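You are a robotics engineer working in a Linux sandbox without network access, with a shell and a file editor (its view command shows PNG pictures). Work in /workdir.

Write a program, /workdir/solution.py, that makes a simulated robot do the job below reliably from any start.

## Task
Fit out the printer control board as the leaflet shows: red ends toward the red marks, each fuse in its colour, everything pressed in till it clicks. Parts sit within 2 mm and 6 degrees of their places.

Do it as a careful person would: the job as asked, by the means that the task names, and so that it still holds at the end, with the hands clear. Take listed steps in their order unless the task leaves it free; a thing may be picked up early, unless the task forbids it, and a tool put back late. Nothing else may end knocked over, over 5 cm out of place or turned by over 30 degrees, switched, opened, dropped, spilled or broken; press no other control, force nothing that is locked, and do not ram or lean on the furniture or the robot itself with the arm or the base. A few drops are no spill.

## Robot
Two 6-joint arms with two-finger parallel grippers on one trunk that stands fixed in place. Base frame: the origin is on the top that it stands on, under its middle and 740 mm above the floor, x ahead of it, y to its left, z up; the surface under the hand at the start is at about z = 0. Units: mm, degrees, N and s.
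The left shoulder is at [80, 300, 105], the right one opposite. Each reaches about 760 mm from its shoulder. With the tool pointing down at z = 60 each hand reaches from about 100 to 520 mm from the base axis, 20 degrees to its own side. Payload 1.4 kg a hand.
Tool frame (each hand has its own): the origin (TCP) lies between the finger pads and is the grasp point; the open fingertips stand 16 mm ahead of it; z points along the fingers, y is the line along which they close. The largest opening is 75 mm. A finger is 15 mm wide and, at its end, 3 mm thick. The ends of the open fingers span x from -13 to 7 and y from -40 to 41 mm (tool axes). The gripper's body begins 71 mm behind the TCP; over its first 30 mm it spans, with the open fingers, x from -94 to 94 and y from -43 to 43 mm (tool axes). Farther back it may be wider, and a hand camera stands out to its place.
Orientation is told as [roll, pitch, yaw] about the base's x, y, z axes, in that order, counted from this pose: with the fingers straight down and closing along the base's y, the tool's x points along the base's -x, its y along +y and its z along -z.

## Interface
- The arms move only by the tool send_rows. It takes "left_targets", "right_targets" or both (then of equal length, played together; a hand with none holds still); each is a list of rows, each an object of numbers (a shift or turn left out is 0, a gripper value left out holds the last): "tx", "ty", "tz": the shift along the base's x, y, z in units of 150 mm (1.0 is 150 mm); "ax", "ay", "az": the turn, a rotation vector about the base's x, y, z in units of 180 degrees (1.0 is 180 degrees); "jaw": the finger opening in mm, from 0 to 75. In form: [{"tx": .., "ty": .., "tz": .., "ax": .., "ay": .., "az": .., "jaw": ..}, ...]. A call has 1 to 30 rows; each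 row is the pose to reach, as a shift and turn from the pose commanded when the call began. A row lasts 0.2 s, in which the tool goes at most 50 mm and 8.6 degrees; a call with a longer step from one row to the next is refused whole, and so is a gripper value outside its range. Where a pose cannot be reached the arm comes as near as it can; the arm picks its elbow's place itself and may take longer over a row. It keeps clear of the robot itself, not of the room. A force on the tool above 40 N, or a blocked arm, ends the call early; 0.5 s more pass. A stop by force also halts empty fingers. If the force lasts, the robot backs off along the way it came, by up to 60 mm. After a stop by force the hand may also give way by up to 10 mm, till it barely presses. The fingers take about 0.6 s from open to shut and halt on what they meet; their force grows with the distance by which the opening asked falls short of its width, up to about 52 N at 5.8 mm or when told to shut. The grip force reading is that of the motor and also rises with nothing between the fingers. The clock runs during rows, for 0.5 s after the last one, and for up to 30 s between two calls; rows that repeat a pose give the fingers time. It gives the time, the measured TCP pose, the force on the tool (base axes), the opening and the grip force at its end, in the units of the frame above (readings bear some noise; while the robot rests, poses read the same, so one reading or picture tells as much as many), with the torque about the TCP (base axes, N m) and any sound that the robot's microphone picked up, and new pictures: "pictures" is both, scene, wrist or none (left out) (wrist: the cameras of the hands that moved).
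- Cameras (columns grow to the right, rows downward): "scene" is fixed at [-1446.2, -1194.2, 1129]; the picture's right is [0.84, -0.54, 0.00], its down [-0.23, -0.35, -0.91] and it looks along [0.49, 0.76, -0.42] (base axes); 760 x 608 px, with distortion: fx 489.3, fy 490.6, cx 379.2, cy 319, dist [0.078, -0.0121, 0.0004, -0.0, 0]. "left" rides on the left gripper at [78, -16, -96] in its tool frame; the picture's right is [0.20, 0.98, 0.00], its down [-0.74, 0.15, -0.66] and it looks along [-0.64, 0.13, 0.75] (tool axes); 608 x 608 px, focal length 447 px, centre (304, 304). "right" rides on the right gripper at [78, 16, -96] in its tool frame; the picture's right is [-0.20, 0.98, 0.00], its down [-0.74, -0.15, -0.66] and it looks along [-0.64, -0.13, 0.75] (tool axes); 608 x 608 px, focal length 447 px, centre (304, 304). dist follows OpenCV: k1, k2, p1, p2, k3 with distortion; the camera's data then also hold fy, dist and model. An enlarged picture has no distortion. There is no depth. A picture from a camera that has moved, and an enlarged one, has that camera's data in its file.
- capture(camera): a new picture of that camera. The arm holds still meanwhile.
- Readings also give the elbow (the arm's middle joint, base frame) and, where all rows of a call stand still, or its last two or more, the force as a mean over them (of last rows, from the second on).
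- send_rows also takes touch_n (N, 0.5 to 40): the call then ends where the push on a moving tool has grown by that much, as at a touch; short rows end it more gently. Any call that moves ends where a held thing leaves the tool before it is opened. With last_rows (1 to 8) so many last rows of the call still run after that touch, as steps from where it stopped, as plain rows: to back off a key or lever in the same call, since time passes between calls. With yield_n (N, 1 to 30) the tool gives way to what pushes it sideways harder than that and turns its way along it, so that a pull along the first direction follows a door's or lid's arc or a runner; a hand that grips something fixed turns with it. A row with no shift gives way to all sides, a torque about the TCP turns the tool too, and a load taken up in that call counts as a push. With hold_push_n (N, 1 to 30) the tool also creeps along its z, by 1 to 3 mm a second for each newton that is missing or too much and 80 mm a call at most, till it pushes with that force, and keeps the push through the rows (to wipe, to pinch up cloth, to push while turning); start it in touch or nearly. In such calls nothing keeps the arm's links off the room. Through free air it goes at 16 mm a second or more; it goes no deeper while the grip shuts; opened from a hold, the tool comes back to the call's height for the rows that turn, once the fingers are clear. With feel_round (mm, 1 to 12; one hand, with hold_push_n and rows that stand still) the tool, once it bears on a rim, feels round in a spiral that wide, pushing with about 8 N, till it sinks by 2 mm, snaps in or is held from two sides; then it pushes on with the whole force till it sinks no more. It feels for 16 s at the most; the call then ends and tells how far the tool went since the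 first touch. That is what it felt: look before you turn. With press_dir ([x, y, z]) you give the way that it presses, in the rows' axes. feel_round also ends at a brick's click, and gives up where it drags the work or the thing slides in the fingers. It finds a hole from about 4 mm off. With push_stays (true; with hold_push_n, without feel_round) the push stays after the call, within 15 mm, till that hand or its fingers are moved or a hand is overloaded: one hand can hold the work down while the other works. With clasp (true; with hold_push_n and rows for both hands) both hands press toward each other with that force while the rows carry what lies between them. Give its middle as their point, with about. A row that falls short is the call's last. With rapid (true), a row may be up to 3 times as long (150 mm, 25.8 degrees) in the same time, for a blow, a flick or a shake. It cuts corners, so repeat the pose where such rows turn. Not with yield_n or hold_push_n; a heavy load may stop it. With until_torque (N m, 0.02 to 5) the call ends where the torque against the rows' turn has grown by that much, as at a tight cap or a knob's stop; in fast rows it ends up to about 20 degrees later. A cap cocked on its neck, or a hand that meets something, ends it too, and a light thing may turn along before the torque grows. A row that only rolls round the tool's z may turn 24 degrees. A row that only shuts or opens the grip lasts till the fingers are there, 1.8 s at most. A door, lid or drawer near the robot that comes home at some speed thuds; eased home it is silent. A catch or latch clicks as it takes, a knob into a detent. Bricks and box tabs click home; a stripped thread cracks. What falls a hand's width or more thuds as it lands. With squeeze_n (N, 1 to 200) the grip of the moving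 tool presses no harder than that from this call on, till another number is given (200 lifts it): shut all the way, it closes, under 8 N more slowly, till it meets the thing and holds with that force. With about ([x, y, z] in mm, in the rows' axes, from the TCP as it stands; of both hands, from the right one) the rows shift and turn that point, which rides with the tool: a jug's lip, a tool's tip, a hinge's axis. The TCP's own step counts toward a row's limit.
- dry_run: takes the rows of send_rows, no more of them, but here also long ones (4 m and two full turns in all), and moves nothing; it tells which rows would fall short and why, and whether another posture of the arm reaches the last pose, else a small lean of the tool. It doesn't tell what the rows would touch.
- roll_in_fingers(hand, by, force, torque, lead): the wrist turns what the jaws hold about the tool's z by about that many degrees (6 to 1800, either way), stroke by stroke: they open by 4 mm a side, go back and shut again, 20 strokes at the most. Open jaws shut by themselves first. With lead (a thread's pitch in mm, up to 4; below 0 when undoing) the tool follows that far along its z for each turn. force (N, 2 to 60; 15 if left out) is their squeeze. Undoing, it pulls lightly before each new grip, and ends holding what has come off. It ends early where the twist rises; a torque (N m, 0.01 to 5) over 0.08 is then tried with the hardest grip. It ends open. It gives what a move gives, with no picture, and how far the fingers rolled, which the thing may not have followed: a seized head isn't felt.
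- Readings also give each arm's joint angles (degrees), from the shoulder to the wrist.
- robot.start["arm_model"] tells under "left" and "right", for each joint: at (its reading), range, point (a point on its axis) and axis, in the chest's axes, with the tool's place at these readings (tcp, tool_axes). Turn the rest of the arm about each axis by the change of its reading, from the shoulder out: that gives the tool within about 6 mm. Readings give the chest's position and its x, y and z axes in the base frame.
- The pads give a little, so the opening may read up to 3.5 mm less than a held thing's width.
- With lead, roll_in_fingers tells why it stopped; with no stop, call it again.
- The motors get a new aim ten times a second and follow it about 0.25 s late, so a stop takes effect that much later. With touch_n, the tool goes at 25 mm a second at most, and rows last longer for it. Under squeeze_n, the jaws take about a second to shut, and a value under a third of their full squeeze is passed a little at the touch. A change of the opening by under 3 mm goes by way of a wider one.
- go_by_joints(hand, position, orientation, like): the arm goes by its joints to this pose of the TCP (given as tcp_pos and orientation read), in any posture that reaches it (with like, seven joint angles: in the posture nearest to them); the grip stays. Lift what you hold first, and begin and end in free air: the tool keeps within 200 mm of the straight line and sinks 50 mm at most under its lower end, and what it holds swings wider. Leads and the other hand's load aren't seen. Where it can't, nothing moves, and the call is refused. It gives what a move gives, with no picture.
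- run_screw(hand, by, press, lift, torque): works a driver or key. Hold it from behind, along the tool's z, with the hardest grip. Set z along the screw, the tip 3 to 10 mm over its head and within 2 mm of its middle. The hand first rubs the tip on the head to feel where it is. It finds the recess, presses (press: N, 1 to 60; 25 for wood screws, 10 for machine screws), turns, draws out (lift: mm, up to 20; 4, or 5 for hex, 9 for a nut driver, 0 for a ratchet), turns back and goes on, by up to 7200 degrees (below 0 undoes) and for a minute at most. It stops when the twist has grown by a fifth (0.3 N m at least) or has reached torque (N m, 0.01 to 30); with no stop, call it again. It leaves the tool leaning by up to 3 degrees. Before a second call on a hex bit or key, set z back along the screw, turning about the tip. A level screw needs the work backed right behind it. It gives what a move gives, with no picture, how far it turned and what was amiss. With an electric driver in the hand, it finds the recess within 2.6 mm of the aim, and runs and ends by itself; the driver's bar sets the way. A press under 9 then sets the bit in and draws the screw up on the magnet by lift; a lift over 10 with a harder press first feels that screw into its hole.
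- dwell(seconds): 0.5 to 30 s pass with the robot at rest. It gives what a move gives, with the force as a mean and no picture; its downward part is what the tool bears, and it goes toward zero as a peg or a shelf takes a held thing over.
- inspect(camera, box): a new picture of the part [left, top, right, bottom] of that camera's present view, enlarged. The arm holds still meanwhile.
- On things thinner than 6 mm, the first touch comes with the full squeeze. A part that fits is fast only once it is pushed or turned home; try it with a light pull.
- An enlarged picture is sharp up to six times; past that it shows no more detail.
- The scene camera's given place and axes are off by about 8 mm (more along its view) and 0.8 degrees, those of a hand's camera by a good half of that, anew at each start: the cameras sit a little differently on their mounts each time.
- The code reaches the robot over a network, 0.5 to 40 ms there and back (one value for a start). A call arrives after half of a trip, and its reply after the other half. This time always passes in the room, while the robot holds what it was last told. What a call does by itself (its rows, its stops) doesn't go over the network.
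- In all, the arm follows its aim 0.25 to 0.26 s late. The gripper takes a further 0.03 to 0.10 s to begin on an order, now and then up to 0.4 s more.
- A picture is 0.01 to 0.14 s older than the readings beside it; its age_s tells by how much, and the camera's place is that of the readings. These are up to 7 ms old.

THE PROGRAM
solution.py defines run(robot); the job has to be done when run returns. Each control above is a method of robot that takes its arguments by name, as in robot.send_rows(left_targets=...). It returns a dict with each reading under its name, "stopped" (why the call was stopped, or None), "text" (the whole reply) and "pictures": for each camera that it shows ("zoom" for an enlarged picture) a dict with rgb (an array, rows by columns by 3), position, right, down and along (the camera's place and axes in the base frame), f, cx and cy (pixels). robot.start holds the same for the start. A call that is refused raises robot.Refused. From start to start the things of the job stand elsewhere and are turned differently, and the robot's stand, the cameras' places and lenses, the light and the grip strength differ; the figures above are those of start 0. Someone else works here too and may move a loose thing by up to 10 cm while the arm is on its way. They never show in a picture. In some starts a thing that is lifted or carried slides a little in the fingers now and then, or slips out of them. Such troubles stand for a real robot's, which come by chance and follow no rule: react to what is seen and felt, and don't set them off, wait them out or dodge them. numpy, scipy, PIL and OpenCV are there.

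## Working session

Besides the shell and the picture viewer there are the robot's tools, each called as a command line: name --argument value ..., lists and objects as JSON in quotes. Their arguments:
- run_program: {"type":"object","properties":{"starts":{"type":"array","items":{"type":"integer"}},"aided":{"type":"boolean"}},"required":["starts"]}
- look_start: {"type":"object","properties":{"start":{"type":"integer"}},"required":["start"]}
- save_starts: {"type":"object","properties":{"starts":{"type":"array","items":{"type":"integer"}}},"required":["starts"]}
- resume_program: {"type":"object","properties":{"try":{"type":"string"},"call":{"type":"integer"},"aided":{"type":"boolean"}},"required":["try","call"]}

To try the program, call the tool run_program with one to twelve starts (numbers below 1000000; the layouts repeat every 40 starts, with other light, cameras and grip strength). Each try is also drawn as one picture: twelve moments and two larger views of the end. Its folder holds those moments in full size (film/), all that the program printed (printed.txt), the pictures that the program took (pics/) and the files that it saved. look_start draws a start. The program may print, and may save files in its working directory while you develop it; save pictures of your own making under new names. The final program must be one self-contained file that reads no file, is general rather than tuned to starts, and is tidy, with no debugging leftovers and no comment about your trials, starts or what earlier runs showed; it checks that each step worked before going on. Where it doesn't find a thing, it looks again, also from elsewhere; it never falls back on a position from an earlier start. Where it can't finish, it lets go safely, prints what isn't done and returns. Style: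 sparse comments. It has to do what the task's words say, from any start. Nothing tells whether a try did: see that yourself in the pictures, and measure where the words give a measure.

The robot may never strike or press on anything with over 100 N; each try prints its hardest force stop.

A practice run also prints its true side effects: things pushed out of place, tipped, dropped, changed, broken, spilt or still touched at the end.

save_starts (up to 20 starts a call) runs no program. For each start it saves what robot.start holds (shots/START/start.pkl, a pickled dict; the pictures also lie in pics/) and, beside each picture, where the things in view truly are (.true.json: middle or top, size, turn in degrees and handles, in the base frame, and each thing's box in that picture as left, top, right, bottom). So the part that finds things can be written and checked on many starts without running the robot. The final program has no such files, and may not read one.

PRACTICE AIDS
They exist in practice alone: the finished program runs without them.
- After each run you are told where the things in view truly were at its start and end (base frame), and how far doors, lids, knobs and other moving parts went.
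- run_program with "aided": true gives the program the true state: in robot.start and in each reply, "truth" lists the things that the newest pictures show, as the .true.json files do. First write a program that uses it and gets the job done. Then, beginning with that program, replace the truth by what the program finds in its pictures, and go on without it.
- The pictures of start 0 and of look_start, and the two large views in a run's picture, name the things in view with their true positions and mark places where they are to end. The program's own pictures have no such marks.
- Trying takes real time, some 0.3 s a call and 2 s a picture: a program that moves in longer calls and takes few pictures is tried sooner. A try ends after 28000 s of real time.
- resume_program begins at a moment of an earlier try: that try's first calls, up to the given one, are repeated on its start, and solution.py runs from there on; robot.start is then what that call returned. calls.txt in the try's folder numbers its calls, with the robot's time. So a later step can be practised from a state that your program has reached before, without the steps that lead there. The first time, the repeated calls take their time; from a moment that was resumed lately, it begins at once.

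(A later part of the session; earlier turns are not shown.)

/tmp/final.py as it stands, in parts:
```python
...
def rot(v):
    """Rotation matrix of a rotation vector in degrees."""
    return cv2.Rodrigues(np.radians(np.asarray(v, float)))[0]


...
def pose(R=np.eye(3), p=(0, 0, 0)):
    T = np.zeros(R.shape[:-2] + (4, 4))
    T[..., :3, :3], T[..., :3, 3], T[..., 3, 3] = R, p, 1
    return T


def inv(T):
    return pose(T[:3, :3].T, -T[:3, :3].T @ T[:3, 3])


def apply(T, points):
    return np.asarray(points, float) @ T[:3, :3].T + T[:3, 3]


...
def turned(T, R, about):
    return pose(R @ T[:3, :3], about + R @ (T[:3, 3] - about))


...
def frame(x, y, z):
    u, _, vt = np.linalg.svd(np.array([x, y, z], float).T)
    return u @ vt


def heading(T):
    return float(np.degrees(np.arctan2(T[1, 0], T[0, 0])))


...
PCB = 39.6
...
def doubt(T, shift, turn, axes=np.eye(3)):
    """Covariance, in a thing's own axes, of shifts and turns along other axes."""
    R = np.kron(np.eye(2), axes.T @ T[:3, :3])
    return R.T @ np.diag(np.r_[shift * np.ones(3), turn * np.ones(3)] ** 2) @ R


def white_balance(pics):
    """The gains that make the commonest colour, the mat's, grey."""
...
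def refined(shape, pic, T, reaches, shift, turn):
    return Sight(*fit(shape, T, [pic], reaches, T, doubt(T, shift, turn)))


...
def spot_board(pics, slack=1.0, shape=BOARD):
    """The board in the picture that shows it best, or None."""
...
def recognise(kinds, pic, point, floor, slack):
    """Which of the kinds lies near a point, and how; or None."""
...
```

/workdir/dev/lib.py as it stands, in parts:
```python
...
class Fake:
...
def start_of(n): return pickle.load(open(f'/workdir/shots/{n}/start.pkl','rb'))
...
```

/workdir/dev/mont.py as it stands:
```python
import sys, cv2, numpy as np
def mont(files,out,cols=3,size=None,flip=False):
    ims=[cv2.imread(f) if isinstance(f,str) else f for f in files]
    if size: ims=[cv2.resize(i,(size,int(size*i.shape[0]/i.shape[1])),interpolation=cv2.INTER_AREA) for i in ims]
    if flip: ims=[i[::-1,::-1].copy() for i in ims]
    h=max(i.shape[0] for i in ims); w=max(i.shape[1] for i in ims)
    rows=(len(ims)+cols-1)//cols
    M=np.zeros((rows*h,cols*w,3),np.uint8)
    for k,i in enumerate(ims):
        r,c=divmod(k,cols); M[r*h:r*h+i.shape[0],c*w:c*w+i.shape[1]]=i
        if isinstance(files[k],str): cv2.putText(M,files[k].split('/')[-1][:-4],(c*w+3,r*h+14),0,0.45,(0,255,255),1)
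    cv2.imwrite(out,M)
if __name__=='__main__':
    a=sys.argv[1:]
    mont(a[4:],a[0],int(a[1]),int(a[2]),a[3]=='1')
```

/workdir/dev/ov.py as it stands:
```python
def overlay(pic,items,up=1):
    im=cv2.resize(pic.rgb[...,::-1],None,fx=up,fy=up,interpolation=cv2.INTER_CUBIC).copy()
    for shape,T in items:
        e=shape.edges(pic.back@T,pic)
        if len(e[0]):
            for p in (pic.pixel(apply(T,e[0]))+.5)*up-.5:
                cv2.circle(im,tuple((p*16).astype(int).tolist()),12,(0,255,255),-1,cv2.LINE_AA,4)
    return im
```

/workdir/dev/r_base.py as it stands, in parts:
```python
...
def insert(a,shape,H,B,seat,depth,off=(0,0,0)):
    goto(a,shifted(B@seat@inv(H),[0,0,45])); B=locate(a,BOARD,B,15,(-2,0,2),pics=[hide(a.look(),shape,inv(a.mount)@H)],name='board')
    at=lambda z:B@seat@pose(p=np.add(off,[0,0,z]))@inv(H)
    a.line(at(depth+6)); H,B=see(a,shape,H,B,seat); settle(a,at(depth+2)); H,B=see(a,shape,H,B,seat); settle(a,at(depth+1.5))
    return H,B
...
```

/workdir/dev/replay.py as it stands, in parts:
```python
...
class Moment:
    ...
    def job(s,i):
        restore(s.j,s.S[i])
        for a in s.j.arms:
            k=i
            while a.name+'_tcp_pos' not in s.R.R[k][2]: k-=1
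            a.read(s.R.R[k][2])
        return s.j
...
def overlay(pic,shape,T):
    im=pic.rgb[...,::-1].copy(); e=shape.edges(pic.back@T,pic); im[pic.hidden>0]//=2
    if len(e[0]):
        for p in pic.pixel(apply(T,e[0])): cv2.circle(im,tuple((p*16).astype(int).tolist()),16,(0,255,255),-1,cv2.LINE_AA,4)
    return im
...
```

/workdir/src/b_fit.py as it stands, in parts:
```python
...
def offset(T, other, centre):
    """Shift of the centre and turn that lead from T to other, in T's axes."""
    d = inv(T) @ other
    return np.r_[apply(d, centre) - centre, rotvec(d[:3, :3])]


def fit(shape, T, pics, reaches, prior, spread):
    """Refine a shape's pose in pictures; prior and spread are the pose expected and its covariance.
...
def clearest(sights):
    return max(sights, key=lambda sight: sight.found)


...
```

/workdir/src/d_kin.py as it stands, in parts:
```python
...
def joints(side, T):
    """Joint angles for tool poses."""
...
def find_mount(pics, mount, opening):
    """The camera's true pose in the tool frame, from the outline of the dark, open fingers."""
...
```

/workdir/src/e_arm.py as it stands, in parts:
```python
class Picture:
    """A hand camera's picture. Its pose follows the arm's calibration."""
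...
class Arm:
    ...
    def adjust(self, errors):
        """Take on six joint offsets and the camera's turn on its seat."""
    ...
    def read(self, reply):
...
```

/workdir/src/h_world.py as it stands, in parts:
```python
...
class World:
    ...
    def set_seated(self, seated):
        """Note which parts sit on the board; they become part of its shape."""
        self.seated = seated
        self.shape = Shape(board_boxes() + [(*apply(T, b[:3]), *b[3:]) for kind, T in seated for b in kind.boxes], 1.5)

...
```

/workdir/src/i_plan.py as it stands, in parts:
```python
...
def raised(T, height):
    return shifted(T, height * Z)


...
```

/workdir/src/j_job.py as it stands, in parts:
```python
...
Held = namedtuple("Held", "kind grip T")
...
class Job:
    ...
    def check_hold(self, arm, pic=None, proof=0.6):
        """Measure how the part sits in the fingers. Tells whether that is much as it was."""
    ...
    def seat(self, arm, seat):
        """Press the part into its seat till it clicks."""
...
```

```bash
cd /workdir; cat dev/lib.py; ls shots | head -50 | tr '\n' ' '; sed -n 1,104p src/d_kin.py; cat dev/t_hold.py
```

```text
import glob,pickle,json,sys,time,copy,types
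exec(''.join(open(f).read() for f in sorted(glob.glob('/workdir/src/[a-z]_*.py'))))
exec(open('/workdir/dev/dbg.py').read())
from mont import mont
np.set_printoptions(precision=2,suppress=True,linewidth=180)
exec(open('/workdir/dev/ov.py').read())
class Fake:
    def __init__(s,start): s.start=start
def start_of(n): return pickle.load(open(f'/workdir/shots/{n}/start.pkl','rb'))
def tfrom(t):
    R=rot([0,0,t['yaw']]); return pose(R,[t['centre'][0],t['centre'][1],0])
KIND={'stepper driver':'driver','red fuse':'red fuse','blue fuse':'blue fuse','terminal block':'terminal','wireless module':'module','fan bridge':'bridge'}
def survey_file(n): return sorted(glob.glob(f'/workdir/runs/02[2-6]_start{n}/survey.pkl'))[-1]
def truth(n):
    try: return json.load(open(f'/workdir/dev/truth/{n}.json'))
    except FileNotFoundError: pass
    out=[]
    for t in pickle.load(open(survey_file(n),'rb'))['truth']:
        if not any(o['name']==t['name'] and np.linalg.norm(np.subtract(o['centre'],t['centre']))<4 for o in out): out.append(t)
    json.dump(out,open(f'/workdir/dev/truth/{n}.json','w')); return out
def load_survey(n):
    d=pickle.load(open(survey_file(n),'rb')); s=d['start']
    A={h:Arm(Fake(s),h) for h in('left','right')}; pics=[]
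    for h,q,o,p in d['pics']:
        a=A[h]; a.angles,a.opening=q,o; p['rgb']=cv2.imdecode(p['rgb'],1); pics.append(Picture(p,a))
    for a in A.values(): a.balance=white_balance([p for p in pics if p.arm is a])
    return A,pics
def load_cal(n):
    A,pics=load_survey(n); c=pickle.load(open(f'/workdir/dev/truth/cal{n}.pkl','rb'))
    for h,a in A.items(): a.seat=c[h][0]; a.adjust(c[h][1])
    return A,pics,c['B']
def tr(n,name): return [t for t in truth(n) if t['name']==name]
0 1 10 11 12 13 14 15 16 17 18 19 2 20 21 22 23 24 25 26 27 28 29 3 30 31 32 33 34 35 36 37 38 39 4 5 6 7 8 9 

# ---------------------------------------------------------------- arm and gripper

LOW = np.array([-148.0, -88, 2, -88, 2, -118])
HIGH = np.array([173.0, 118, 175, 88, 178, 118])
PLAY = np.array([0.06, 0.15, 0.06, 0.2, 0.27, 0.3])  # how far each joint trails its command
AHEAD = np.array([[0.0, 0, 1], [0, 1, 0], [-1, 0, 0]])
UPPER, FORE, WRIST, HAND = 264.0, np.array([245.05, 0, 60.05]), 74.0, np.array([166.3, 0, -44.0])
# Cross-sections of a finger in tool axes: z, least and greatest x, inner and outer face.
FINGER = np.array([[16, -5, 4.4, 0, 1.2], [14.5, -7.6, 6.1, 0, 2.5], [-10.4, -29.4, 5.2, 0.55, 7.6],
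                   [-25, -38.9, 5.6, 1.8, 13.3], [-45, -43.5, 4.9, 3, 22.3], [-54, -63, 5, 3.5, 25],
                   [-62, -95, 5, 3.5, 26]])


def spin(axis, degrees):
    a = np.radians(degrees)
    R = np.zeros(np.shape(a) + (3, 3))
    i, j = (axis + 1) % 3, (axis + 2) % 3
    R[..., axis, axis] = 1
    R[..., i, i] = R[..., j, j] = np.cos(a)
    R[..., j, i], R[..., i, j] = np.sin(a), -np.sin(a)
    return R


def links(side, q):
    """Tool poses and the places of shoulder, elbow and both wrist joints, for rows of joint angles."""
    q = np.moveaxis(np.asarray(q, float), -1, 0)
    base = spin(2, -side * q[0])
    shoulder = np.array([60.0, 300.0 * side, 105.1]) + base @ (20 * X)
    elbow = shoulder + base @ spin(1, q[1]) @ (UPPER * Z)
    wrist = elbow + base @ spin(1, q[1] + q[2] - 90) @ FORE
    R = base @ spin(1, q[1] + q[2] + q[3] - 90)
    knuckle = wrist + R @ (WRIST * X)
    R = R @ spin(2, side * (q[4] - 90)) @ spin(0, -side * q[5])
    return pose(R @ AHEAD, knuckle + R @ HAND), np.stack([shoulder, elbow, wrist, knuckle], -2)


def outreach(q):
    """How far the wrist lies ahead of the first joint's axis. Near that axis the arm loses its way."""
    upper, fore, wrist = np.radians(np.cumsum(np.moveaxis(q, -1, 0)[1:4], 0))
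    return 20 + UPPER * np.sin(upper) + FORE[0] * np.sin(fore) - FORE[2] * np.cos(fore) + WRIST * np.sin(wrist)


def joints(side, T):
    """Joint angles for tool poses."""
    R = T[..., :3, :3] @ AHEAD.T
    w = T[..., :3, 3] - R @ HAND - [60.0, 300.0 * side, 105.1]
    turn = np.degrees(np.arctan2(w[..., 1], w[..., 0]))
    M = spin(2, -turn) @ R
    pitch = np.arctan2(-M[..., 2, 0], M[..., 0, 0])
    r = np.hypot(w[..., 0], w[..., 1]) - 20 - WRIST * np.cos(pitch)
    z = w[..., 2] + WRIST * np.sin(pitch)
    fore = np.linalg.norm(FORE)
    stretch = (r * r + z * z - UPPER ** 2 - fore ** 2) / (2 * UPPER * fore)
    bend = np.arccos(np.clip(stretch, -1, 1))
    q2 = np.degrees(np.arctan2(r, z) - np.arctan2(fore * np.sin(bend), UPPER + fore * np.cos(bend)))
    q3 = np.degrees(bend + np.arctan2(FORE[2], FORE[0]))
    return np.stack([-side * turn, q2, q3, np.degrees(pitch) + 90 - q2 - q3,
                     90 + side * np.degrees(np.arcsin(np.clip(M[..., 1, 0], -1, 1))),
                     -side * np.degrees(np.arctan2(-M[..., 1, 2], M[..., 1, 1]))], -1)


def finger_outlines(pic, tool, opening, sections=FINGER):
    """Convex outlines in the picture that together cover both fingers of a tool posed in the camera."""
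    outlines = []
    for s in SIDES:
        corners = [[[x, s * (opening / 2 + y), z] for x in (x0, x1) for y in (inner, outer)]
                   for z, x0, x1, inner, outer in sections]
        uv = pic.project(apply(tool, corners)).astype(np.float32)
        outlines += [cv2.convexHull(uv[k:k + 2].reshape(-1, 2))[:, 0] for k in range(len(uv) - 1)]
    return outlines


def find_mount(pics, mount, opening):
    """The camera's true pose in the tool frame, from the outline of the dark, open fingers."""
    light = cv2.GaussianBlur(np.max([p.rgb.max(2) for p in pics], 0).astype(np.float32), (0, 0), 0.7)
    level = cv2.threshold(light.astype(np.uint8), 0, 1, cv2.THRESH_OTSU)[0]
    dark = cv2.morphologyEx((light < 0.85 * level).astype(np.uint8), cv2.MORPH_OPEN, np.ones((3, 3)))
    edge = np.vstack([c[:, 0] for c in cv2.findContours(dark, cv2.RETR_LIST, cv2.CHAIN_APPROX_NONE)[0]])
    edge = edge[(edge[:, 1] > 150) & (edge[:, 1] < 380) & (edge[:, 0] > 8) & (edge[:, 0] < 600)][::2]
    slope = np.dstack([cv2.Sobel(light, cv2.CV_32F, 1, 0), cv2.Sobel(light, cv2.CV_32F, 0, 1)])
    across, ts = unit(slope[edge[:, 1], edge[:, 0]]), np.arange(-3, 3.1, 0.25)
    w = np.linalg.norm(sample(slope, edge[:, None] + ts[:, None] * across[:, None]), axis=2) ** 4 + 1e-9
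    edge = edge + across * (w @ ts / w.sum(1))[:, None]

    def misfit(shift, points=edge):
        outside = []
        for outline in finger_outlines(pics[0], inv(shifted(mount, shift)), opening, FINGER[:5]):
            normal = unit(np.roll(outline, -1, 0) - outline)[:, ::-1] * [1, -1]
            outside.append((points @ normal.T - (outline * normal).sum(1)).max(1))
        return np.min(outside, 0)

    def slopes(shift):
        return (np.array([misfit(shift + 0.02 * e) for e in np.eye(3)]) - misfit(shift)).T / 0.02

    def polished(shift):
        for scale in (10, 3, 0.7):
            shift = least_squares(misfit, shift, slopes, loss="cauchy", f_scale=scale, xtol=1e-3, ftol=1e-4).x
        return shift

    grid = np.array(list(itertools.product(range(-15, 16, 5), range(-12, 13, 4), range(-18, 19, 6))), float)
    starts = sorted(grid, key=lambda t: np.minimum(np.abs(misfit(t, edge[::5])), 20).sum())[:8]
    return shifted(mount, min(map(polished, starts), key=lambda t: np.minimum(np.abs(misfit(t)), 3).sum()))
import sys; sys.path.insert(0,'/workdir/dev')
from replay import *
import lib
os.chdir('/tmp'); ims=[]; n=0
for d in sorted(glob.glob('/workdir/runs/'+sys.argv[1])):
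    name=os.path.basename(d); M=Moment(name); L=open(d+'/log.txt').read().split('\n')
    for k,l in enumerate(L):
        g=re.match(r'(\d+) t\d+ c\d+ hold (.*?) [\d.]+ \[(.*)\] ([\d.]+)',l)
        if not g or float(g[4])>0.62: continue
        i=int(g[1]); pic=M.pic(i); j=M.j; arm=pic.arm; pr=[]
        if not arm.held: continue
        lib.log=lambda *a,**k: pr.append(a); n+=1
        over=L[k+1].startswith(g[1]+' ') and ' board ' in L[k+1]
        j.check_hold(arm,pic,0.85 if over else 0.6)
        if np.abs(pr[-1][3]-np.array(g[3].split(),float))[:3].max()>1:
            print(name,i,g[2],over,g[3],g[4],'->',pr[-1][3].round(1),round(pr[-1][4],2),flush=True)
            ims.append(overlay(pic,arm.held.kind.shape,arm.T@arm.held.T))
print(n)
if ims: mont(ims,sys.argv[2],4,300)
```

```bash
cd /workdir; cat > dev/fin.py <<'E'
# rebuild pictures of a run without log
import sys; sys.path.insert(0,'/workdir/dev')
from replay import *
import lib
class Final:
    def __init__(s,name):
        s.d=glob.glob('/workdir/runs/'+name)[0]
        start=start_of(0); start=dict(start); start['pictures']={h:s.data('000_'+h) for h in ('left','right')}
        s.job=Job(Fake(start_of(0))); s.nominal=[a.seat.copy() for a in s.job.arms]
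        F=sorted(glob.glob(s.d+'/pics/*.png'),key=lambda f:int(f.split('/')[-1].split('_')[0]))[3:23]
        pics=[s.pic(os.path.basename(f)[:-4],int('right' in os.path.basename(f)),75) for f in F]
        for a in s.job.arms:
            own=[p for p in pics if p.arm is a]; a.balance=white_balance(own); a.seat=find_mount(own,a.seat,75); a.adjust(np.zeros(9))
    def data(s,n):
        d=json.load(open(f'{s.d}/pics/{n}.json')); d['rgb']=cv2.imread(f'{s.d}/pics/{n}.png')[...,::-1].copy(); return d
    def pic(s,n,k,opening):
        d=s.data(n); a=s.job.arms[k]
        a.reading=pose(frame(d['right'],d['down'],d['along']),d['position'])@inv(s.nominal[k]); a.angles=joints(a.side,a.reading); a.opening=opening
        return Picture(d,a)
E
cat > /tmp/t1.py <<'E'
import sys; sys.path.insert(0,'/workdir/dev')
from fin import *
os.chdir('/tmp')
F=Final('050_start434'); j=F.job; arm=j.arms[0]; kind=j.kinds[2]
lib.log=lambda *a,**k: print(*map(fmt,a))
for op in (4.1,3.4):
    ims=[]
    pic=F.pic('404_zoom',0,op)
    best=[]
    for g in range(len(kind.grips)):
        if kind.widths[g]==5 and kind.grips[g,2,2]<-0.5:
            T=arm.T@inv(kind.grips[g]); s=fit(kind.shape,T,[pic],kind.reaches,T,doubt(T,(2,.3,2),(1.2,6,1),arm.T[:3,:3])); best.append((s.found,g,s))
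    f,g,s=max(best,key=lambda b:b[0]); print(f,g,kind.grips[g],inv(arm.T)@s.T)
    arm.held=Held(kind,g,inv(arm.T)@s.T)
    for n,proof in (('404_zoom',.6),('406_zoom',.6),('410_zoom',.85),('418_zoom',.85),('428_zoom',.85)):
        pic=F.pic(n,0,op); j.check_hold(arm,pic,proof); ims.append(overlay(pic,kind.shape,arm.T@arm.held.T)); print(n,(arm.T@arm.held.T)[:3,2])
    mont(ims,f'/tmp/m{op}.png',3,500,True)
E
OMP_NUM_THREADS=1 python /tmp/t1.py; grep -h "hold .*fuse" runs/049*/log.txt | awk '{print $7}' | sort -n | uniq -c | head -50
```

```text
0.7961893234280447 4 [[ 0.   -1.    0.    0.  ]
 [-0.98  0.   -0.21  0.36]
 [ 0.21  0.   -0.98 28.19]
 [ 0.    0.    0.    1.  ]] [[ 0.01 -0.98  0.21 -5.15]
 [-1.   -0.01 -0.    0.26]
 [ 0.   -0.21 -0.98 27.26]
 [ 0.    0.    0.    1.  ]]
hold red fuse 4.10 [-0.24 0.03 0.36 0.02 0.13 0.04] 0.80
404_zoom [-0.41  0.42  0.81]
hold red fuse 4.10 [-0.2 0.08 0.49 0.03 0.33 0.11] 0.75
406_zoom [ 0.02 -0.04  1.  ]
hold red fuse 4.10 [-0.34 0.12 -0.05 -0.26 -1.54 0.18] 0.34
410_zoom [ 0.03 -0.04  1.  ]
hold red fuse 4.10 [-0.2 0.04 0.33 0.01 0.03 0.08] 0.72
418_zoom [-0.23 -0.32  0.92]
hold red fuse 4.10 [-0.17 0.04 0.24 -0.09 0.24 0.08] 0.70
428_zoom [-0.23 -0.32  0.92]
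0.8148148148148148 3 [[ 0.    1.    0.    0.  ]
 [ 0.98  0.    0.21 -0.36]
 [ 0.21  0.   -0.98 28.19]
 [ 0.    0.    0.    1.  ]] [[-0.01  0.98  0.22 -5.08]
 [ 1.    0.01 -0.    0.25]
 [-0.    0.22 -0.98 27.07]
 [ 0.    0.    0.    1.  ]]
hold red fuse 3.40 [-0.27 0.01 0.44 0.05 0.15 0.09] 0.81
404_zoom [-0.4   0.42  0.81]
hold red fuse 3.40 [-0.15 0.08 0.35 0. 0.21 0.09] 0.78
406_zoom [ 0.02 -0.04  1.  ]
hold red fuse 3.40 [-0.35 0.11 -0.02 -0.29 -1.41 0.14] 0.28
410_zoom [ 0.03 -0.04  1.  ]
hold red fuse 3.40 [-0.15 0.04 0.25 0.01 0.1 0.06] 0.78
418_zoom [-0.23 -0.32  0.92]
hold red fuse 3.40 [-0.15 0.04 0.21 -0.08 0.14 0.06] 0.75
428_zoom [-0.23 -0.32  0.92]
      3 3.70
      3 3.90
      3 4.00
      9 4.10
     22 4.20
     17 4.30
     14 4.40
      7 4.50
      2 17.40
     19 17.60
     12 17.70
     10 17.80
     12 17.90
      8 18.00
      2 18.30
```

```bash
cd /workdir; grep -h "SETBACK" runs/04[0-9]*/log.txt | sed -E 's/^[0-9]+ t[0-9]+ c[0-9]+ //; s/\(.*//' | sort | uniq -c | sort -rn; cat > /tmp/t2.py <<'E'
import glob,re,numpy as np,collections
C=collections.Counter()
for d in sorted(glob.glob('/workdir/runs/04[3-9]*/log.txt')):
    L=open(d).read().split('\n'); att=0
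    for k,l in enumerate(L):
        if ' STEP seat' in l: att=0
        if ' pushed ' in l: att+=1
        if ' home ' in l: C[('att',att)]+=1
        g=re.match(r'(\d+) t\d+ c\d+ hold (.*?) ([\d.]+) \[(.*)\] ([\d.]+)',l)
        if g and L[k+1].startswith(g[1]+' ') and ' board ' in L[k+1]:
            o=np.array(g[4].split(),float); big=np.linalg.norm(o[:3])>2 or np.linalg.norm(o[3:])>5
            C[(g[2],att>0,'big' if big else 'low' if float(g[5])<0.4 else 'ok')]+=1
            if big or (float(g[5])<0.4 and att): print(d.split('/')[-2],att,l, '|', [x.split(' ',3)[3][:30] for x in L[k+2:k+6] if 'pushed' in x or 'felt' in x])
for k in sorted(C,key=str): print(k,C[k])
E
python /tmp/t2.py
```

```text
     33 SETBACK there is no clear way for the arm 
     14 SETBACK the stepper driver is no longer as it was 
     13 SETBACK the terminal block is no longer as it was 
     12 SETBACK the wireless module is no longer as it was 
     12 SETBACK the other hand didn't get the blue fuse 
     12 SETBACK no way to take the stepper driver 
     11 SETBACK the other hand didn't get the red fuse 
     10 SETBACK the blue fuse is no longer as it was 
      9 SETBACK the red fuse is no longer as it was 
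      9 SETBACK no way to take the terminal block 
      9 SETBACK no way to take the fan bridge 
      8 SETBACK the fingers didn't get round the part 
      8 SETBACK the fingers didn't get down to the stepper driver 
      7 SETBACK the arm was stopped on its way 
      6 SETBACK the fingers missed the red fuse 
      6 SETBACK the fingers missed the blue fuse 
      5 SETBACK the seat is out of reach with this grip 
      5 SETBACK the board is no longer where it was 
      4 SETBACK the hand met something on its way down 
      3 SETBACK there was no way on with the part in the hand 
      3 SETBACK the wireless module has slipped out 
      2 SETBACK the stepper driver doesn't go in 
      2 SETBACK the red fuse doesn't go in 
      2 SETBACK the fan bridge is no longer as it was 
      2 SETBACK the fan bridge doesn't go in 
      1 SETBACK the terminal block doesn't go in 
      1 SETBACK the stepper driver has slipped out 
      1 SETBACK the fingers missed the stepper driver 
      1 SETBACK the blue fuse has slipped out 
      1 SETBACK no way to take the red fuse 
043_start168 1 472 t665 c105 hold red fuse 4.00 [-0.1 0.1 -0.6 -0.1 -2.3 0.2] 0.25 | ['pushed click [0.2 1.5 2.3] [-0']
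043_start174 1 540 t754 c120 hold wireless module 25.80 [12.2 -0.3 2.6 0.4 31.6 -0.8] 0.60 | []
043_start198 1 414 t605 c105 hold red fuse 4.40 [-3. 0.1 -7.8 0.3 6.2 0.2] 0.66 | []
044_start224 0 320 t484 c90 hold blue fuse 4.40 [-3.1 -0. -2. -0.1 2.9 -0. ] 0.68 | ['pushed  [-0.2 -2.1 2.2] [-0.8 ', 'felt click [-0.7 -2.4 -1. ] [-']
044_start234 0 413 t645 c111 hold red fuse 4.40 [-3.9 0.2 -9. 0.2 14. 0.2] 0.64 | ['pushed  [-0.3 3.2 -3. ] [ 1.3 ', 'felt click [-0.1 3.6 -7.1] [ 0']
044_start238 0 423 t648 c118 hold blue fuse 4.20 [-11.2 -0. 0.2 -0.4 3.8 -0.1] 0.76 | ['pushed  [-0.4 0.9 8.2] [-0.8 4']
044_start238 1 429 t652 c119 hold blue fuse 4.20 [-6.4 0.2 -2.3 0.4 13.4 -0.1] 0.69 | []
044_start238 0 585 t927 c140 hold red fuse 4.20 [-7.8 -0. -2.3 -0.1 15.9 -0.1] 0.74 | []
045_start253 0 355 t541 c120 hold blue fuse 4.30 [-1.8 0. -1.1 0. -0.8 0. ] 0.52 | ['pushed  [-1. -1.8 3.4] [-1.7 -', 'felt click [-1.9 -2.6 0.9] [2.']
046_start284 1 387 t564 c94 hold red fuse 4.20 [ 0.3 -0.1 -0.3 -0.3 0.8 -0.1] 0.36 | ['pushed  [-1. -0.2 3.2] [-2.4 -', 'felt click [-0.4 -0.7 -0. ] [-']
049_start375 1 483 t654 c117 hold terminal block 11.90 [ 0. 0. 0.3 0. 1. -0.1] 0.39 | ['pushed  [0.5 0.6 7.8] [-1.2 -0']
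049_start375 4 506 t704 c121 hold terminal block 11.50 [ 0.1 0. 0.1 -0. 0.5 -0.1] 0.37 | ['pushed  [0.5 0.1 7.7] [-2.7 1.', 'felt  [0.4 0.6 6.5] [-2.5 0.2 ']
049_start375 5 515 t728 c123 hold terminal block 11.50 [ 0.2 0. 0.1 -0. 0.3 -0.1] 0.39 | ['pushed  [-0.8 -0.2 7.6] [-2.8 ', 'felt  [-1.2 -0.7 6.7] [ 0.2 -0']
('att', 1) 667
('att', 2) 76
('att', 3) 30
('att', 4) 8
('blue fuse', False, 'big') 3
('blue fuse', False, 'low') 2
('blue fuse', False, 'ok') 68
('blue fuse', True, 'big') 1
('blue fuse', True, 'ok') 32
('fan bridge', False, 'ok') 71
('fan bridge', True, 'ok') 3
('red fuse', False, 'big') 2
('red fuse', False, 'low') 3
('red fuse', False, 'ok') 68
('red fuse', True, 'big') 1
('red fuse', True, 'low') 2
('red fuse', True, 'ok') 25
('stepper driver', False, 'ok') 357
('stepper driver', True, 'ok') 59
('terminal block', False, 'ok') 144
('terminal block', True, 'low') 3
('terminal block', True, 'ok') 18
('wireless module', False, 'ok') 73
('wireless module', True, 'big') 1
('wireless module', True, 'ok') 37
```

```bash
cd /workdir; cat > /tmp/t3.py <<'E'
import sys; sys.path.insert(0,'/workdir/dev')
from fin import *
os.chdir('/tmp')
F=Final('050_start434'); j=F.job; arm=j.arms[0]; kind=j.kinds[2]
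lib.log=lambda *a,**k: print(*map(fmt,a))
ims=[]
for op in (4.2,4.3,4.4,4.5):
  for g in (3,4):
    pic=F.pic('406_zoom',0,op); T=arm.T@inv(kind.grips[g]); s=fit(kind.shape,T,[pic],kind.reaches,T,doubt(T,(2,.3,2),(1.2,6,1),arm.T[:3,:3]))
    arm.held=Held(kind,g,inv(arm.T)@s.T); j.check_hold(arm,pic)
    pic=F.pic('410_zoom',0,op); j.check_hold(arm,pic,0.6); print(op,g,(arm.T@arm.held.T)[:3,2]); ims.append(overlay(pic,kind.shape,arm.T@arm.held.T))
mont(ims,'/tmp/m.png',4,380,True)
E
OMP_NUM_THREADS=1 python /tmp/t3.py; grep -n -A14 "^53[0-9] " runs/043_start174/log.txt | cut -c1-150 | head -30
```

```text
hold red fuse 4.20 [-0.3 0.04 0.48 0.04 0.15 0.07] 0.72
hold red fuse 4.20 [-6.79 0.03 0.48 -0.38 11.11 0.03] 0.70
4.2 3 [0.05 0.15 0.99]
hold red fuse 4.20 [-0.3 0.04 0.48 0.04 0.15 0.07] 0.72
hold red fuse 4.20 [-6.79 0.03 0.48 -0.38 11.11 0.03] 0.70
4.2 4 [0.05 0.15 0.99]
hold red fuse 4.30 [-0.3 0.04 0.48 0.04 0.15 0.07] 0.72
hold red fuse 4.30 [-7.23 0.1 1.64 -0.33 13.67 0.1 ] 0.74
4.3 3 [0.06 0.19 0.98]
hold red fuse 4.30 [-0.3 0.04 0.48 0.04 0.15 0.07] 0.72
hold red fuse 4.30 [-7.23 0.1 1.64 -0.33 13.67 0.1 ] 0.74
4.3 4 [0.06 0.19 0.98]
hold red fuse 4.40 [-0.3 0.04 0.48 0.04 0.15 0.07] 0.72
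hold red fuse 4.40 [-7.23 0.1 1.64 -0.33 13.67 0.1 ] 0.74
4.4 3 [0.06 0.19 0.98]
hold red fuse 4.40 [-0.3 0.04 0.48 0.04 0.15 0.07] 0.72
hold red fuse 4.40 [-7.23 0.1 1.64 -0.33 13.67 0.1 ] 0.74
4.4 4 [0.06 0.19 0.98]
hold red fuse 4.50 [-0.3 0.04 0.48 0.04 0.15 0.07] 0.72
hold red fuse 4.50 [-8.8 0.02 -1.48 -0.41 2.85 0.04] 0.75
4.5 3 [0.04 0.01 1.  ]
hold red fuse 4.50 [-0.3 0.04 0.48 0.04 0.15 0.07] 0.72
hold red fuse 4.50 [-8.8 0.02 -1.48 -0.41 2.85 0.04] 0.75
4.5 4 [0.04 0.01 1.  ]
307:530 t747 c118 hold wireless module 25.80 [-0.1 -0. 0.2 0.1 0. 0. ] 0.89
308:531 t747 c119 board [-0.1 -0.2 -0.9 0. -0. -0. ] 0.93
309:534 t749 c119 hold wireless module 25.80 [-0.2 -0. 0.1 0.1 0.3 -0.1] 0.59
310:534 t749 c119 board [-0. 0.5 0.2 0. 0. 0. ] 0.92
311:536 t752 c119 aim [ 0.5 -0.4 0.5 0.1 0.1 -0. ]
312:537 t753 c119 pushed  [-0.5 0.1 5.6] [-5.5 -5.2 -3.4]
313-540 t754 c120 hold wireless module 25.80 [12.2 -0.3 2.6 0.4 31.6 -0.8] 0.60
314-540 t754 c120 board [-0.9 0.7 0.8 0.1 -0.1 0.2] 0.88
315-540 t754 c120 SETBACK the seat is out of reach with this grip (None None)
316-546 t763 c121 board [ 0.2 2.9 -0.3 -0.3 0.3 0.2] 0.94
317-547 t763 c122 hold wireless module 25.80 [ -8.6 0.2 -8.7 -0.6 -31.8 0.8] 0.89
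318-547 t763 c122 STEP seat right 3.13 [ 74. -26. 41.1]
319-550 t770 c122 hold wireless module 25.80 [-0.1 -0. 0.2 0.2 0. -0.1] 0.60
320-551 t770 c123 board [-0.1 -2.3 -0.6 0.1 0. -0.2] 0.94
321-554 t774 c123 hold wireless module 25.80 [-0.2 -0. 0.1 0. 0.2 -0.1] 0.69
322-554 t774 c123 board [-0.4 0.3 -0.1 -0.1 0.1 0.1] 0.95
323-556 t775 c123 aim [ 0.2 0.2 0.9 -0.1 0. 0. ]
324-557 t777 c123 pushed  [-0.6 0.6 4.3] [-3.2 -2.6 -2.9]
325-558 t781 c123 ! (heard: snap) stopped in row 5 (right hand): it sank and bears again, or is held from two sides; the commanded pose is now the mea
326-558 t781 c123 felt click [-0.3 0.1 0.1] [-0.8 -0.4 1.8]
```

View /tmp/m.png

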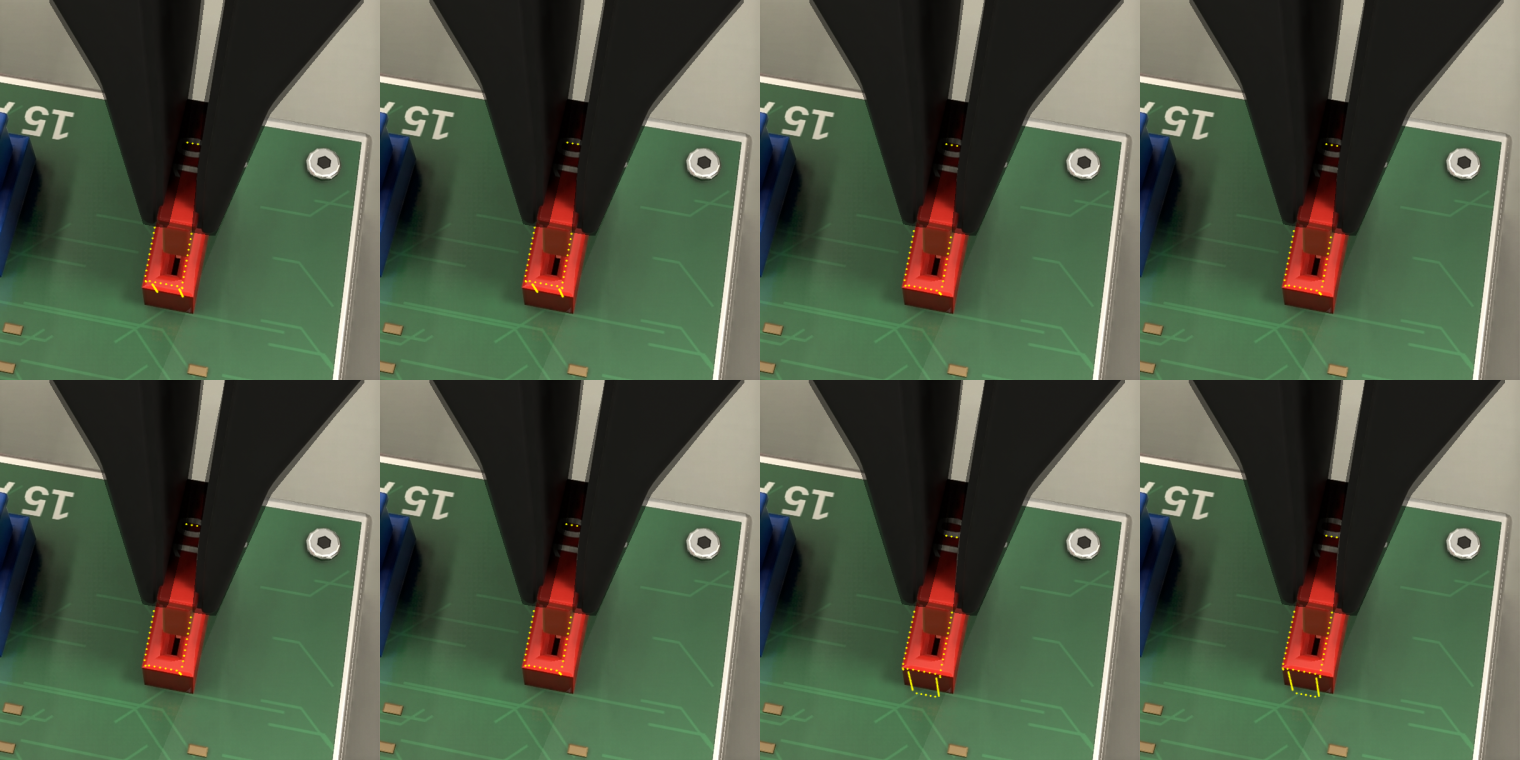

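```bash
cd /workdir; cat > /tmp/t2.py <<'E'
import glob,re,numpy as np,collections
C=collections.Counter()
for d in sorted(glob.glob('/workdir/runs/04[3-9]*/log.txt')):
    L=open(d).read().split('\n'); first=False
    for k,l in enumerate(L):
        if ' STEP seat' in l: first=True; continue
        g=re.match(r'(\d+) t\d+ c\d+ hold (.*?) ([\d.]+) \[(.*)\] ([\d.]+)',l)
        if g and first:
            first=False
            o=np.array(g[4].split(),float); big=np.linalg.norm(o[:3])>1.5 or np.linalg.norm(o[3:])>4
            C[(g[2],'big' if big else 'low' if float(g[5])<0.4 else 'ok')]+=1
            if big or float(g[5])<0.4: print(d.split('/')[-2],l, '|', [x.split(' ',3)[3][:70] for x in L[k+1:k+6] if ' hold' in x or 'pushed' in x])
        elif g and L[k+1].startswith(g[1]+' ') and ' board ' in L[k+1]:
            o=np.array(g[4].split(),float); C['over',g[2],np.linalg.norm(o[:3])>1.5 or np.linalg.norm(o[3:])>4]+=1
for k in sorted(C,key=str): print(k,C[k])
E
python /tmp/t2.py | cut -c1-260
cat > /tmp/t4.py <<'E'
import sys; sys.path.insert(0,'/workdir/dev')
from fin import *
os.chdir('/tmp')
F=Final('050_start434'); j=F.job; kind=j.kinds[2]; w=j.world
lib.log=lambda *a,**k: None
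w.set_seated([(j.kinds[0],s) for s in j.kinds[0].seats]+[(j.kinds[1],j.kinds[1].seats[0])])
B=[spot_board([F.pic(n,k,75)],4,w.shape) for n,k in (('441_left',0),('445_right',1))]
print([(b[:3,3],heading(b)) for b in B])
ims=[]
for n in ('452_zoom','454_zoom','458_zoom','461_zoom','462_zoom','475_zoom','477_zoom','480_zoom'):
    d=F.data(n); best=None
    for k in (0,1):
        pic=F.pic(n,k,75 if n[:3] not in('461','462') else 27)
        s=clearest(refined(w.shape,pic,B[k]@pose(p=(a,b,0)),(6,4,3,2,1.5,1),4,1) for a in (-6,0,6) for b in (-6,0,6))
        if best is None or s.found>best[0].found: best=s,pic,k
    s,pic,k=best; seat=s.T@kind.seats[0]; point=apply(seat,kind.shape.centre)
    r=recognise([kind],pic,point,PCB+4,13)
    t=time.time()
    starts=[turned(raised(seat,3),rot(lean*seat[:3,ax]),apply(seat,6*Z)) for ax in (0,1) for lean in (-24,-12,12,24)]+[raised(seat,5)]
    p=clearest(refined(kind.shape,pic,T,kind.reaches,2,8) for T in starts)
    print(n,k,round(s.found,2),'rec',r and (round(r[1].found,2),offset(seat,r[1].T,kind.shape.centre)),'perch',round(p.found,2),offset(seat,p.T,kind.shape.centre),time.time()-t)
    ims+=[overlay(pic,kind.shape,r[1].T if r else seat@pose(p=(99,0,0))),overlay(pic,kind.shape,p.T)]
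mont(ims,'/tmp/m.png',4,380,True)
E
OMP_NUM_THREADS=1 python /tmp/t4.py
```

```text
043_start162 725 t1009 c127 hold fan bridge 43.10 [-2.4 0. -5.8 -0.6 1.3 -0.3] 0.88 | ['hold fan bridge 43.10 [ 0.1 0. -0.3 -0.1 0.1 0.1] 0.82', 'hold fan bridge 43.10 [-0.1 -0.1 0.1 -0. -0. 0. ] 0.86', 'hold fan bridge 43.10 [-0. 0. 0.2 0.2 -0. -0.1] 0.88']
043_start194 434 t655 c87 hold red fuse 3.80 [ 0.8 -0.2 -1.4 -0.3 1.8 -0.3] 0.83 | ['hold red fuse 3.80 [ 0.6 -0.1 -1. -0.1 1.5 -0.2] 0.77', 'pushed  [ 1.1 -1.8 8.6] [-1.8 1.4 2.4]']
044_start224 316 t481 c89 hold blue fuse 4.40 [ 0.7 0.1 -1.8 0.1 -0.5 0.1] 0.74 | ['hold blue fuse 4.40 [-3.1 -0. -2. -0.1 2.9 -0. ] 0.68', 'pushed  [-0.2 -2.1 2.2] [-0.8 -1.2 1. ]']
044_start224 531 t746 c109 hold fan bridge 43.20 [-0.3 -0.1 -2.2 -0.1 0.4 -0.3] 0.92 | ['hold fan bridge 43.20 [-0. -0. 0. 0.1 -0. 0. ] 0.91']
044_start236 357 t520 c101 hold blue fuse 4.30 [-0.3 -0.1 -0.4 -0.5 9.9 -0.1] 0.86 | ['hold blue fuse 4.30 [-0.1 -0.1 0.2 0. 1.5 -0.1] 0.74', 'pushed  [-1.1 0.4 6.7] [-4.7 1.9 -1.7]']
044_start238 164 t298 c78 hold stepper driver 13.10 [-2.6 1. 5.4 -5.7 27.6 -3.1] 0.91 | ['hold stepper driver 13.10 [ 0.1 -0.1 -0.1 -0.2 -0.2 0.1] 0.84', 'hold stepper driver 13.00 [ 0. 0. -0.1 -0.2 -1. -0.1] 0.79', 'hold stepper driver 13.00 [-0.1 0. 0.2 0.2 
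045_start249 433 t665 c125 hold red fuse 4.00 [ 0.6 -0.1 -1.7 -0.2 -2.9 -0. ] 0.84 | ['hold red fuse 4.00 [ 0.2 -0.1 -0.6 0.1 0.1 -0.2] 0.76', 'pushed  [ 1.5 -1.5 7.1] [-2.3 6. -1.8]']
045_start249 558 t822 c134 hold fan bridge 43.00 [-0.9 -0. -5.1 0.2 1.3 0.2] 0.86 | ['hold fan bridge 43.00 [ 0.1 0. -0.1 -0. 0. 0. ] 0.87', 'hold fan bridge 43.00 [ 0. 0. -0. -0. 0. 0.] 0.88', 'hold fan bridge 43.00 [ 0.1 0. -0.1 0.1 0.1 0. ] 0.85']
045_start271 522 t705 c128 hold fan bridge 43.20 [-1.3 0. -5.8 0.4 1.2 0.2] 0.91 | ['hold fan bridge 43.20 [ 0.1 0. -0.2 -0.1 0.1 0. ] 0.89', 'hold fan bridge 43.20 [ 0. 0. -0. -0. 0. 0.] 0.91', 'hold fan bridge 43.20 [-0. -0. 0. 0. -0. 0.] 0.89']
045_start276 528 t734 c135 hold fan bridge 43.30 [-2.2 0. -4.4 0.1 0.4 -0. ] 0.85 | ['hold fan bridge 43.30 [ 0. 0. -0.1 -0.1 0. 0.1] 0.86', 'hold fan bridge 43.30 [ 0. -0. -0.1 -0. 0. 0. ] 0.89', 'hold fan bridge 43.30 [ 0.1 0. -0.2 -0.1 0. -0. ] 0.90']
046_start287 515 t730 c107 hold fan bridge 43.30 [-0.1 -0.1 -5.2 0. 1.1 -0. ] 0.78 | ['hold fan bridge 43.30 [ 0.1 0. -0.2 0.1 0.1 0. ] 0.80', 'hold fan bridge 43.30 [-0. -0. 0. 0. -0. -0.] 0.80', 'hold fan bridge 43.30 [-0.2 -0.1 0.3 -0.4 -0.2 -0.1] 0.79']
047_start325 439 t594 c88 hold fan bridge 43.10 [ 0.1 0. -3.8 -0.1 0.6 0.1] 0.87 | ['hold fan bridge 43.10 [-0. 0. -0.2 0.2 0.2 0. ] 0.83', 'hold fan bridge 43.10 [-0. -0. 0. 0. -0. -0.] 0.83', 'hold fan bridge 43.10 [ 0. 0. -0. -0. 0.1 0.1] 0.83']
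049_start369 523 t766 c136 hold fan bridge 42.90 [ 0.9 -0. -3.2 0. 0.2 -0.1] 0.77 | ['hold fan bridge 42.90 [-0.1 0. -0. 0. -0.3 0. ] 0.76']
049_start373 527 t715 c113 hold fan bridge 43.30 [ 0.1 -0. -2.6 0. 0.4 0.1] 0.90 | ['hold fan bridge 43.30 [ 0.1 0. -0.2 0.2 0.1 0. ] 0.90']
('blue fuse', 'big') 2
('blue fuse', 'ok') 71
('fan bridge', 'big') 9
('fan bridge', 'ok') 69
('over', 'blue fuse', np.False_) 101
('over', 'blue fuse', np.True_) 5
('over', 'fan bridge', np.False_) 74
('over', 'red fuse', np.False_) 98
('over', 'red fuse', np.True_) 3
('over', 'stepper driver', np.False_) 416
('over', 'terminal block', np.False_) 165
('over', 'wireless module', np.False_) 108
('over', 'wireless module', np.True_) 3
('red fuse', 'big') 2
('red fuse', 'ok') 72
('stepper driver', 'big') 1
('stepper driver', 'ok') 359
('terminal block', 'ok') 144
('wireless module', 'ok') 74
[(array([213.15, 162.52, -14.96]), -6.510100398442211), (array([220.14, 158.72,  10.33]), -6.733266767781584)]
452_zoom 0 0.9 rec None perch 0.75 [-1.34 -1.27  3.98 19.02 -5.    1.83] 0.24329853057861328
454_zoom 0 0.88 rec None perch 0.64 [-0.93 -1.28  3.25 18.55 -5.17  1.05] 0.08191108703613281
458_zoom 1 0.84 rec (np.float64(0.71), array([  3.42,  -4.05,   1.5 ,  -2.27, -75.61, 158.45])) perch 0.83 [-1.3  -1.68  3.37 22.72 -2.58  1.26] 0.07654547691345215
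461_zoom 1 0.81 rec (np.float64(0.67), array([-2.13, -1.96, -1.72, 17.44, 19.86,  3.46])) perch 0.69 [  0.84   0.74   3.32   6.98 -24.28  -1.55] 0.15254616737365723
462_zoom 0 0.92 rec (np.float64(0.73), array([ 0.66, -4.47, -4.69, -3.22, -2.96, -0.48])) perch 0.73 [ -2.07  -0.23   2.73   0.85 -13.28  -0.1 ] 0.11913895606994629
475_zoom 0 0.88 rec None perch 0.75 [-0.43 -1.55  2.53 18.4  -5.06  1.25] 0.09405851364135742
477_zoom 0 0.89 rec None perch 0.64 [-0.93 -1.43  3.17 18.34 -4.99  1.15] 0.08410477638244629
480_zoom 1 0.85 rec (np.float64(0.73), array([  3.23,  -3.6 ,   1.13,  -1.07, -76.46, 159.17])) perch 0.82 [-1.24 -1.58  3.11 21.31 -3.2   1.33] 0.08355593681335449
```

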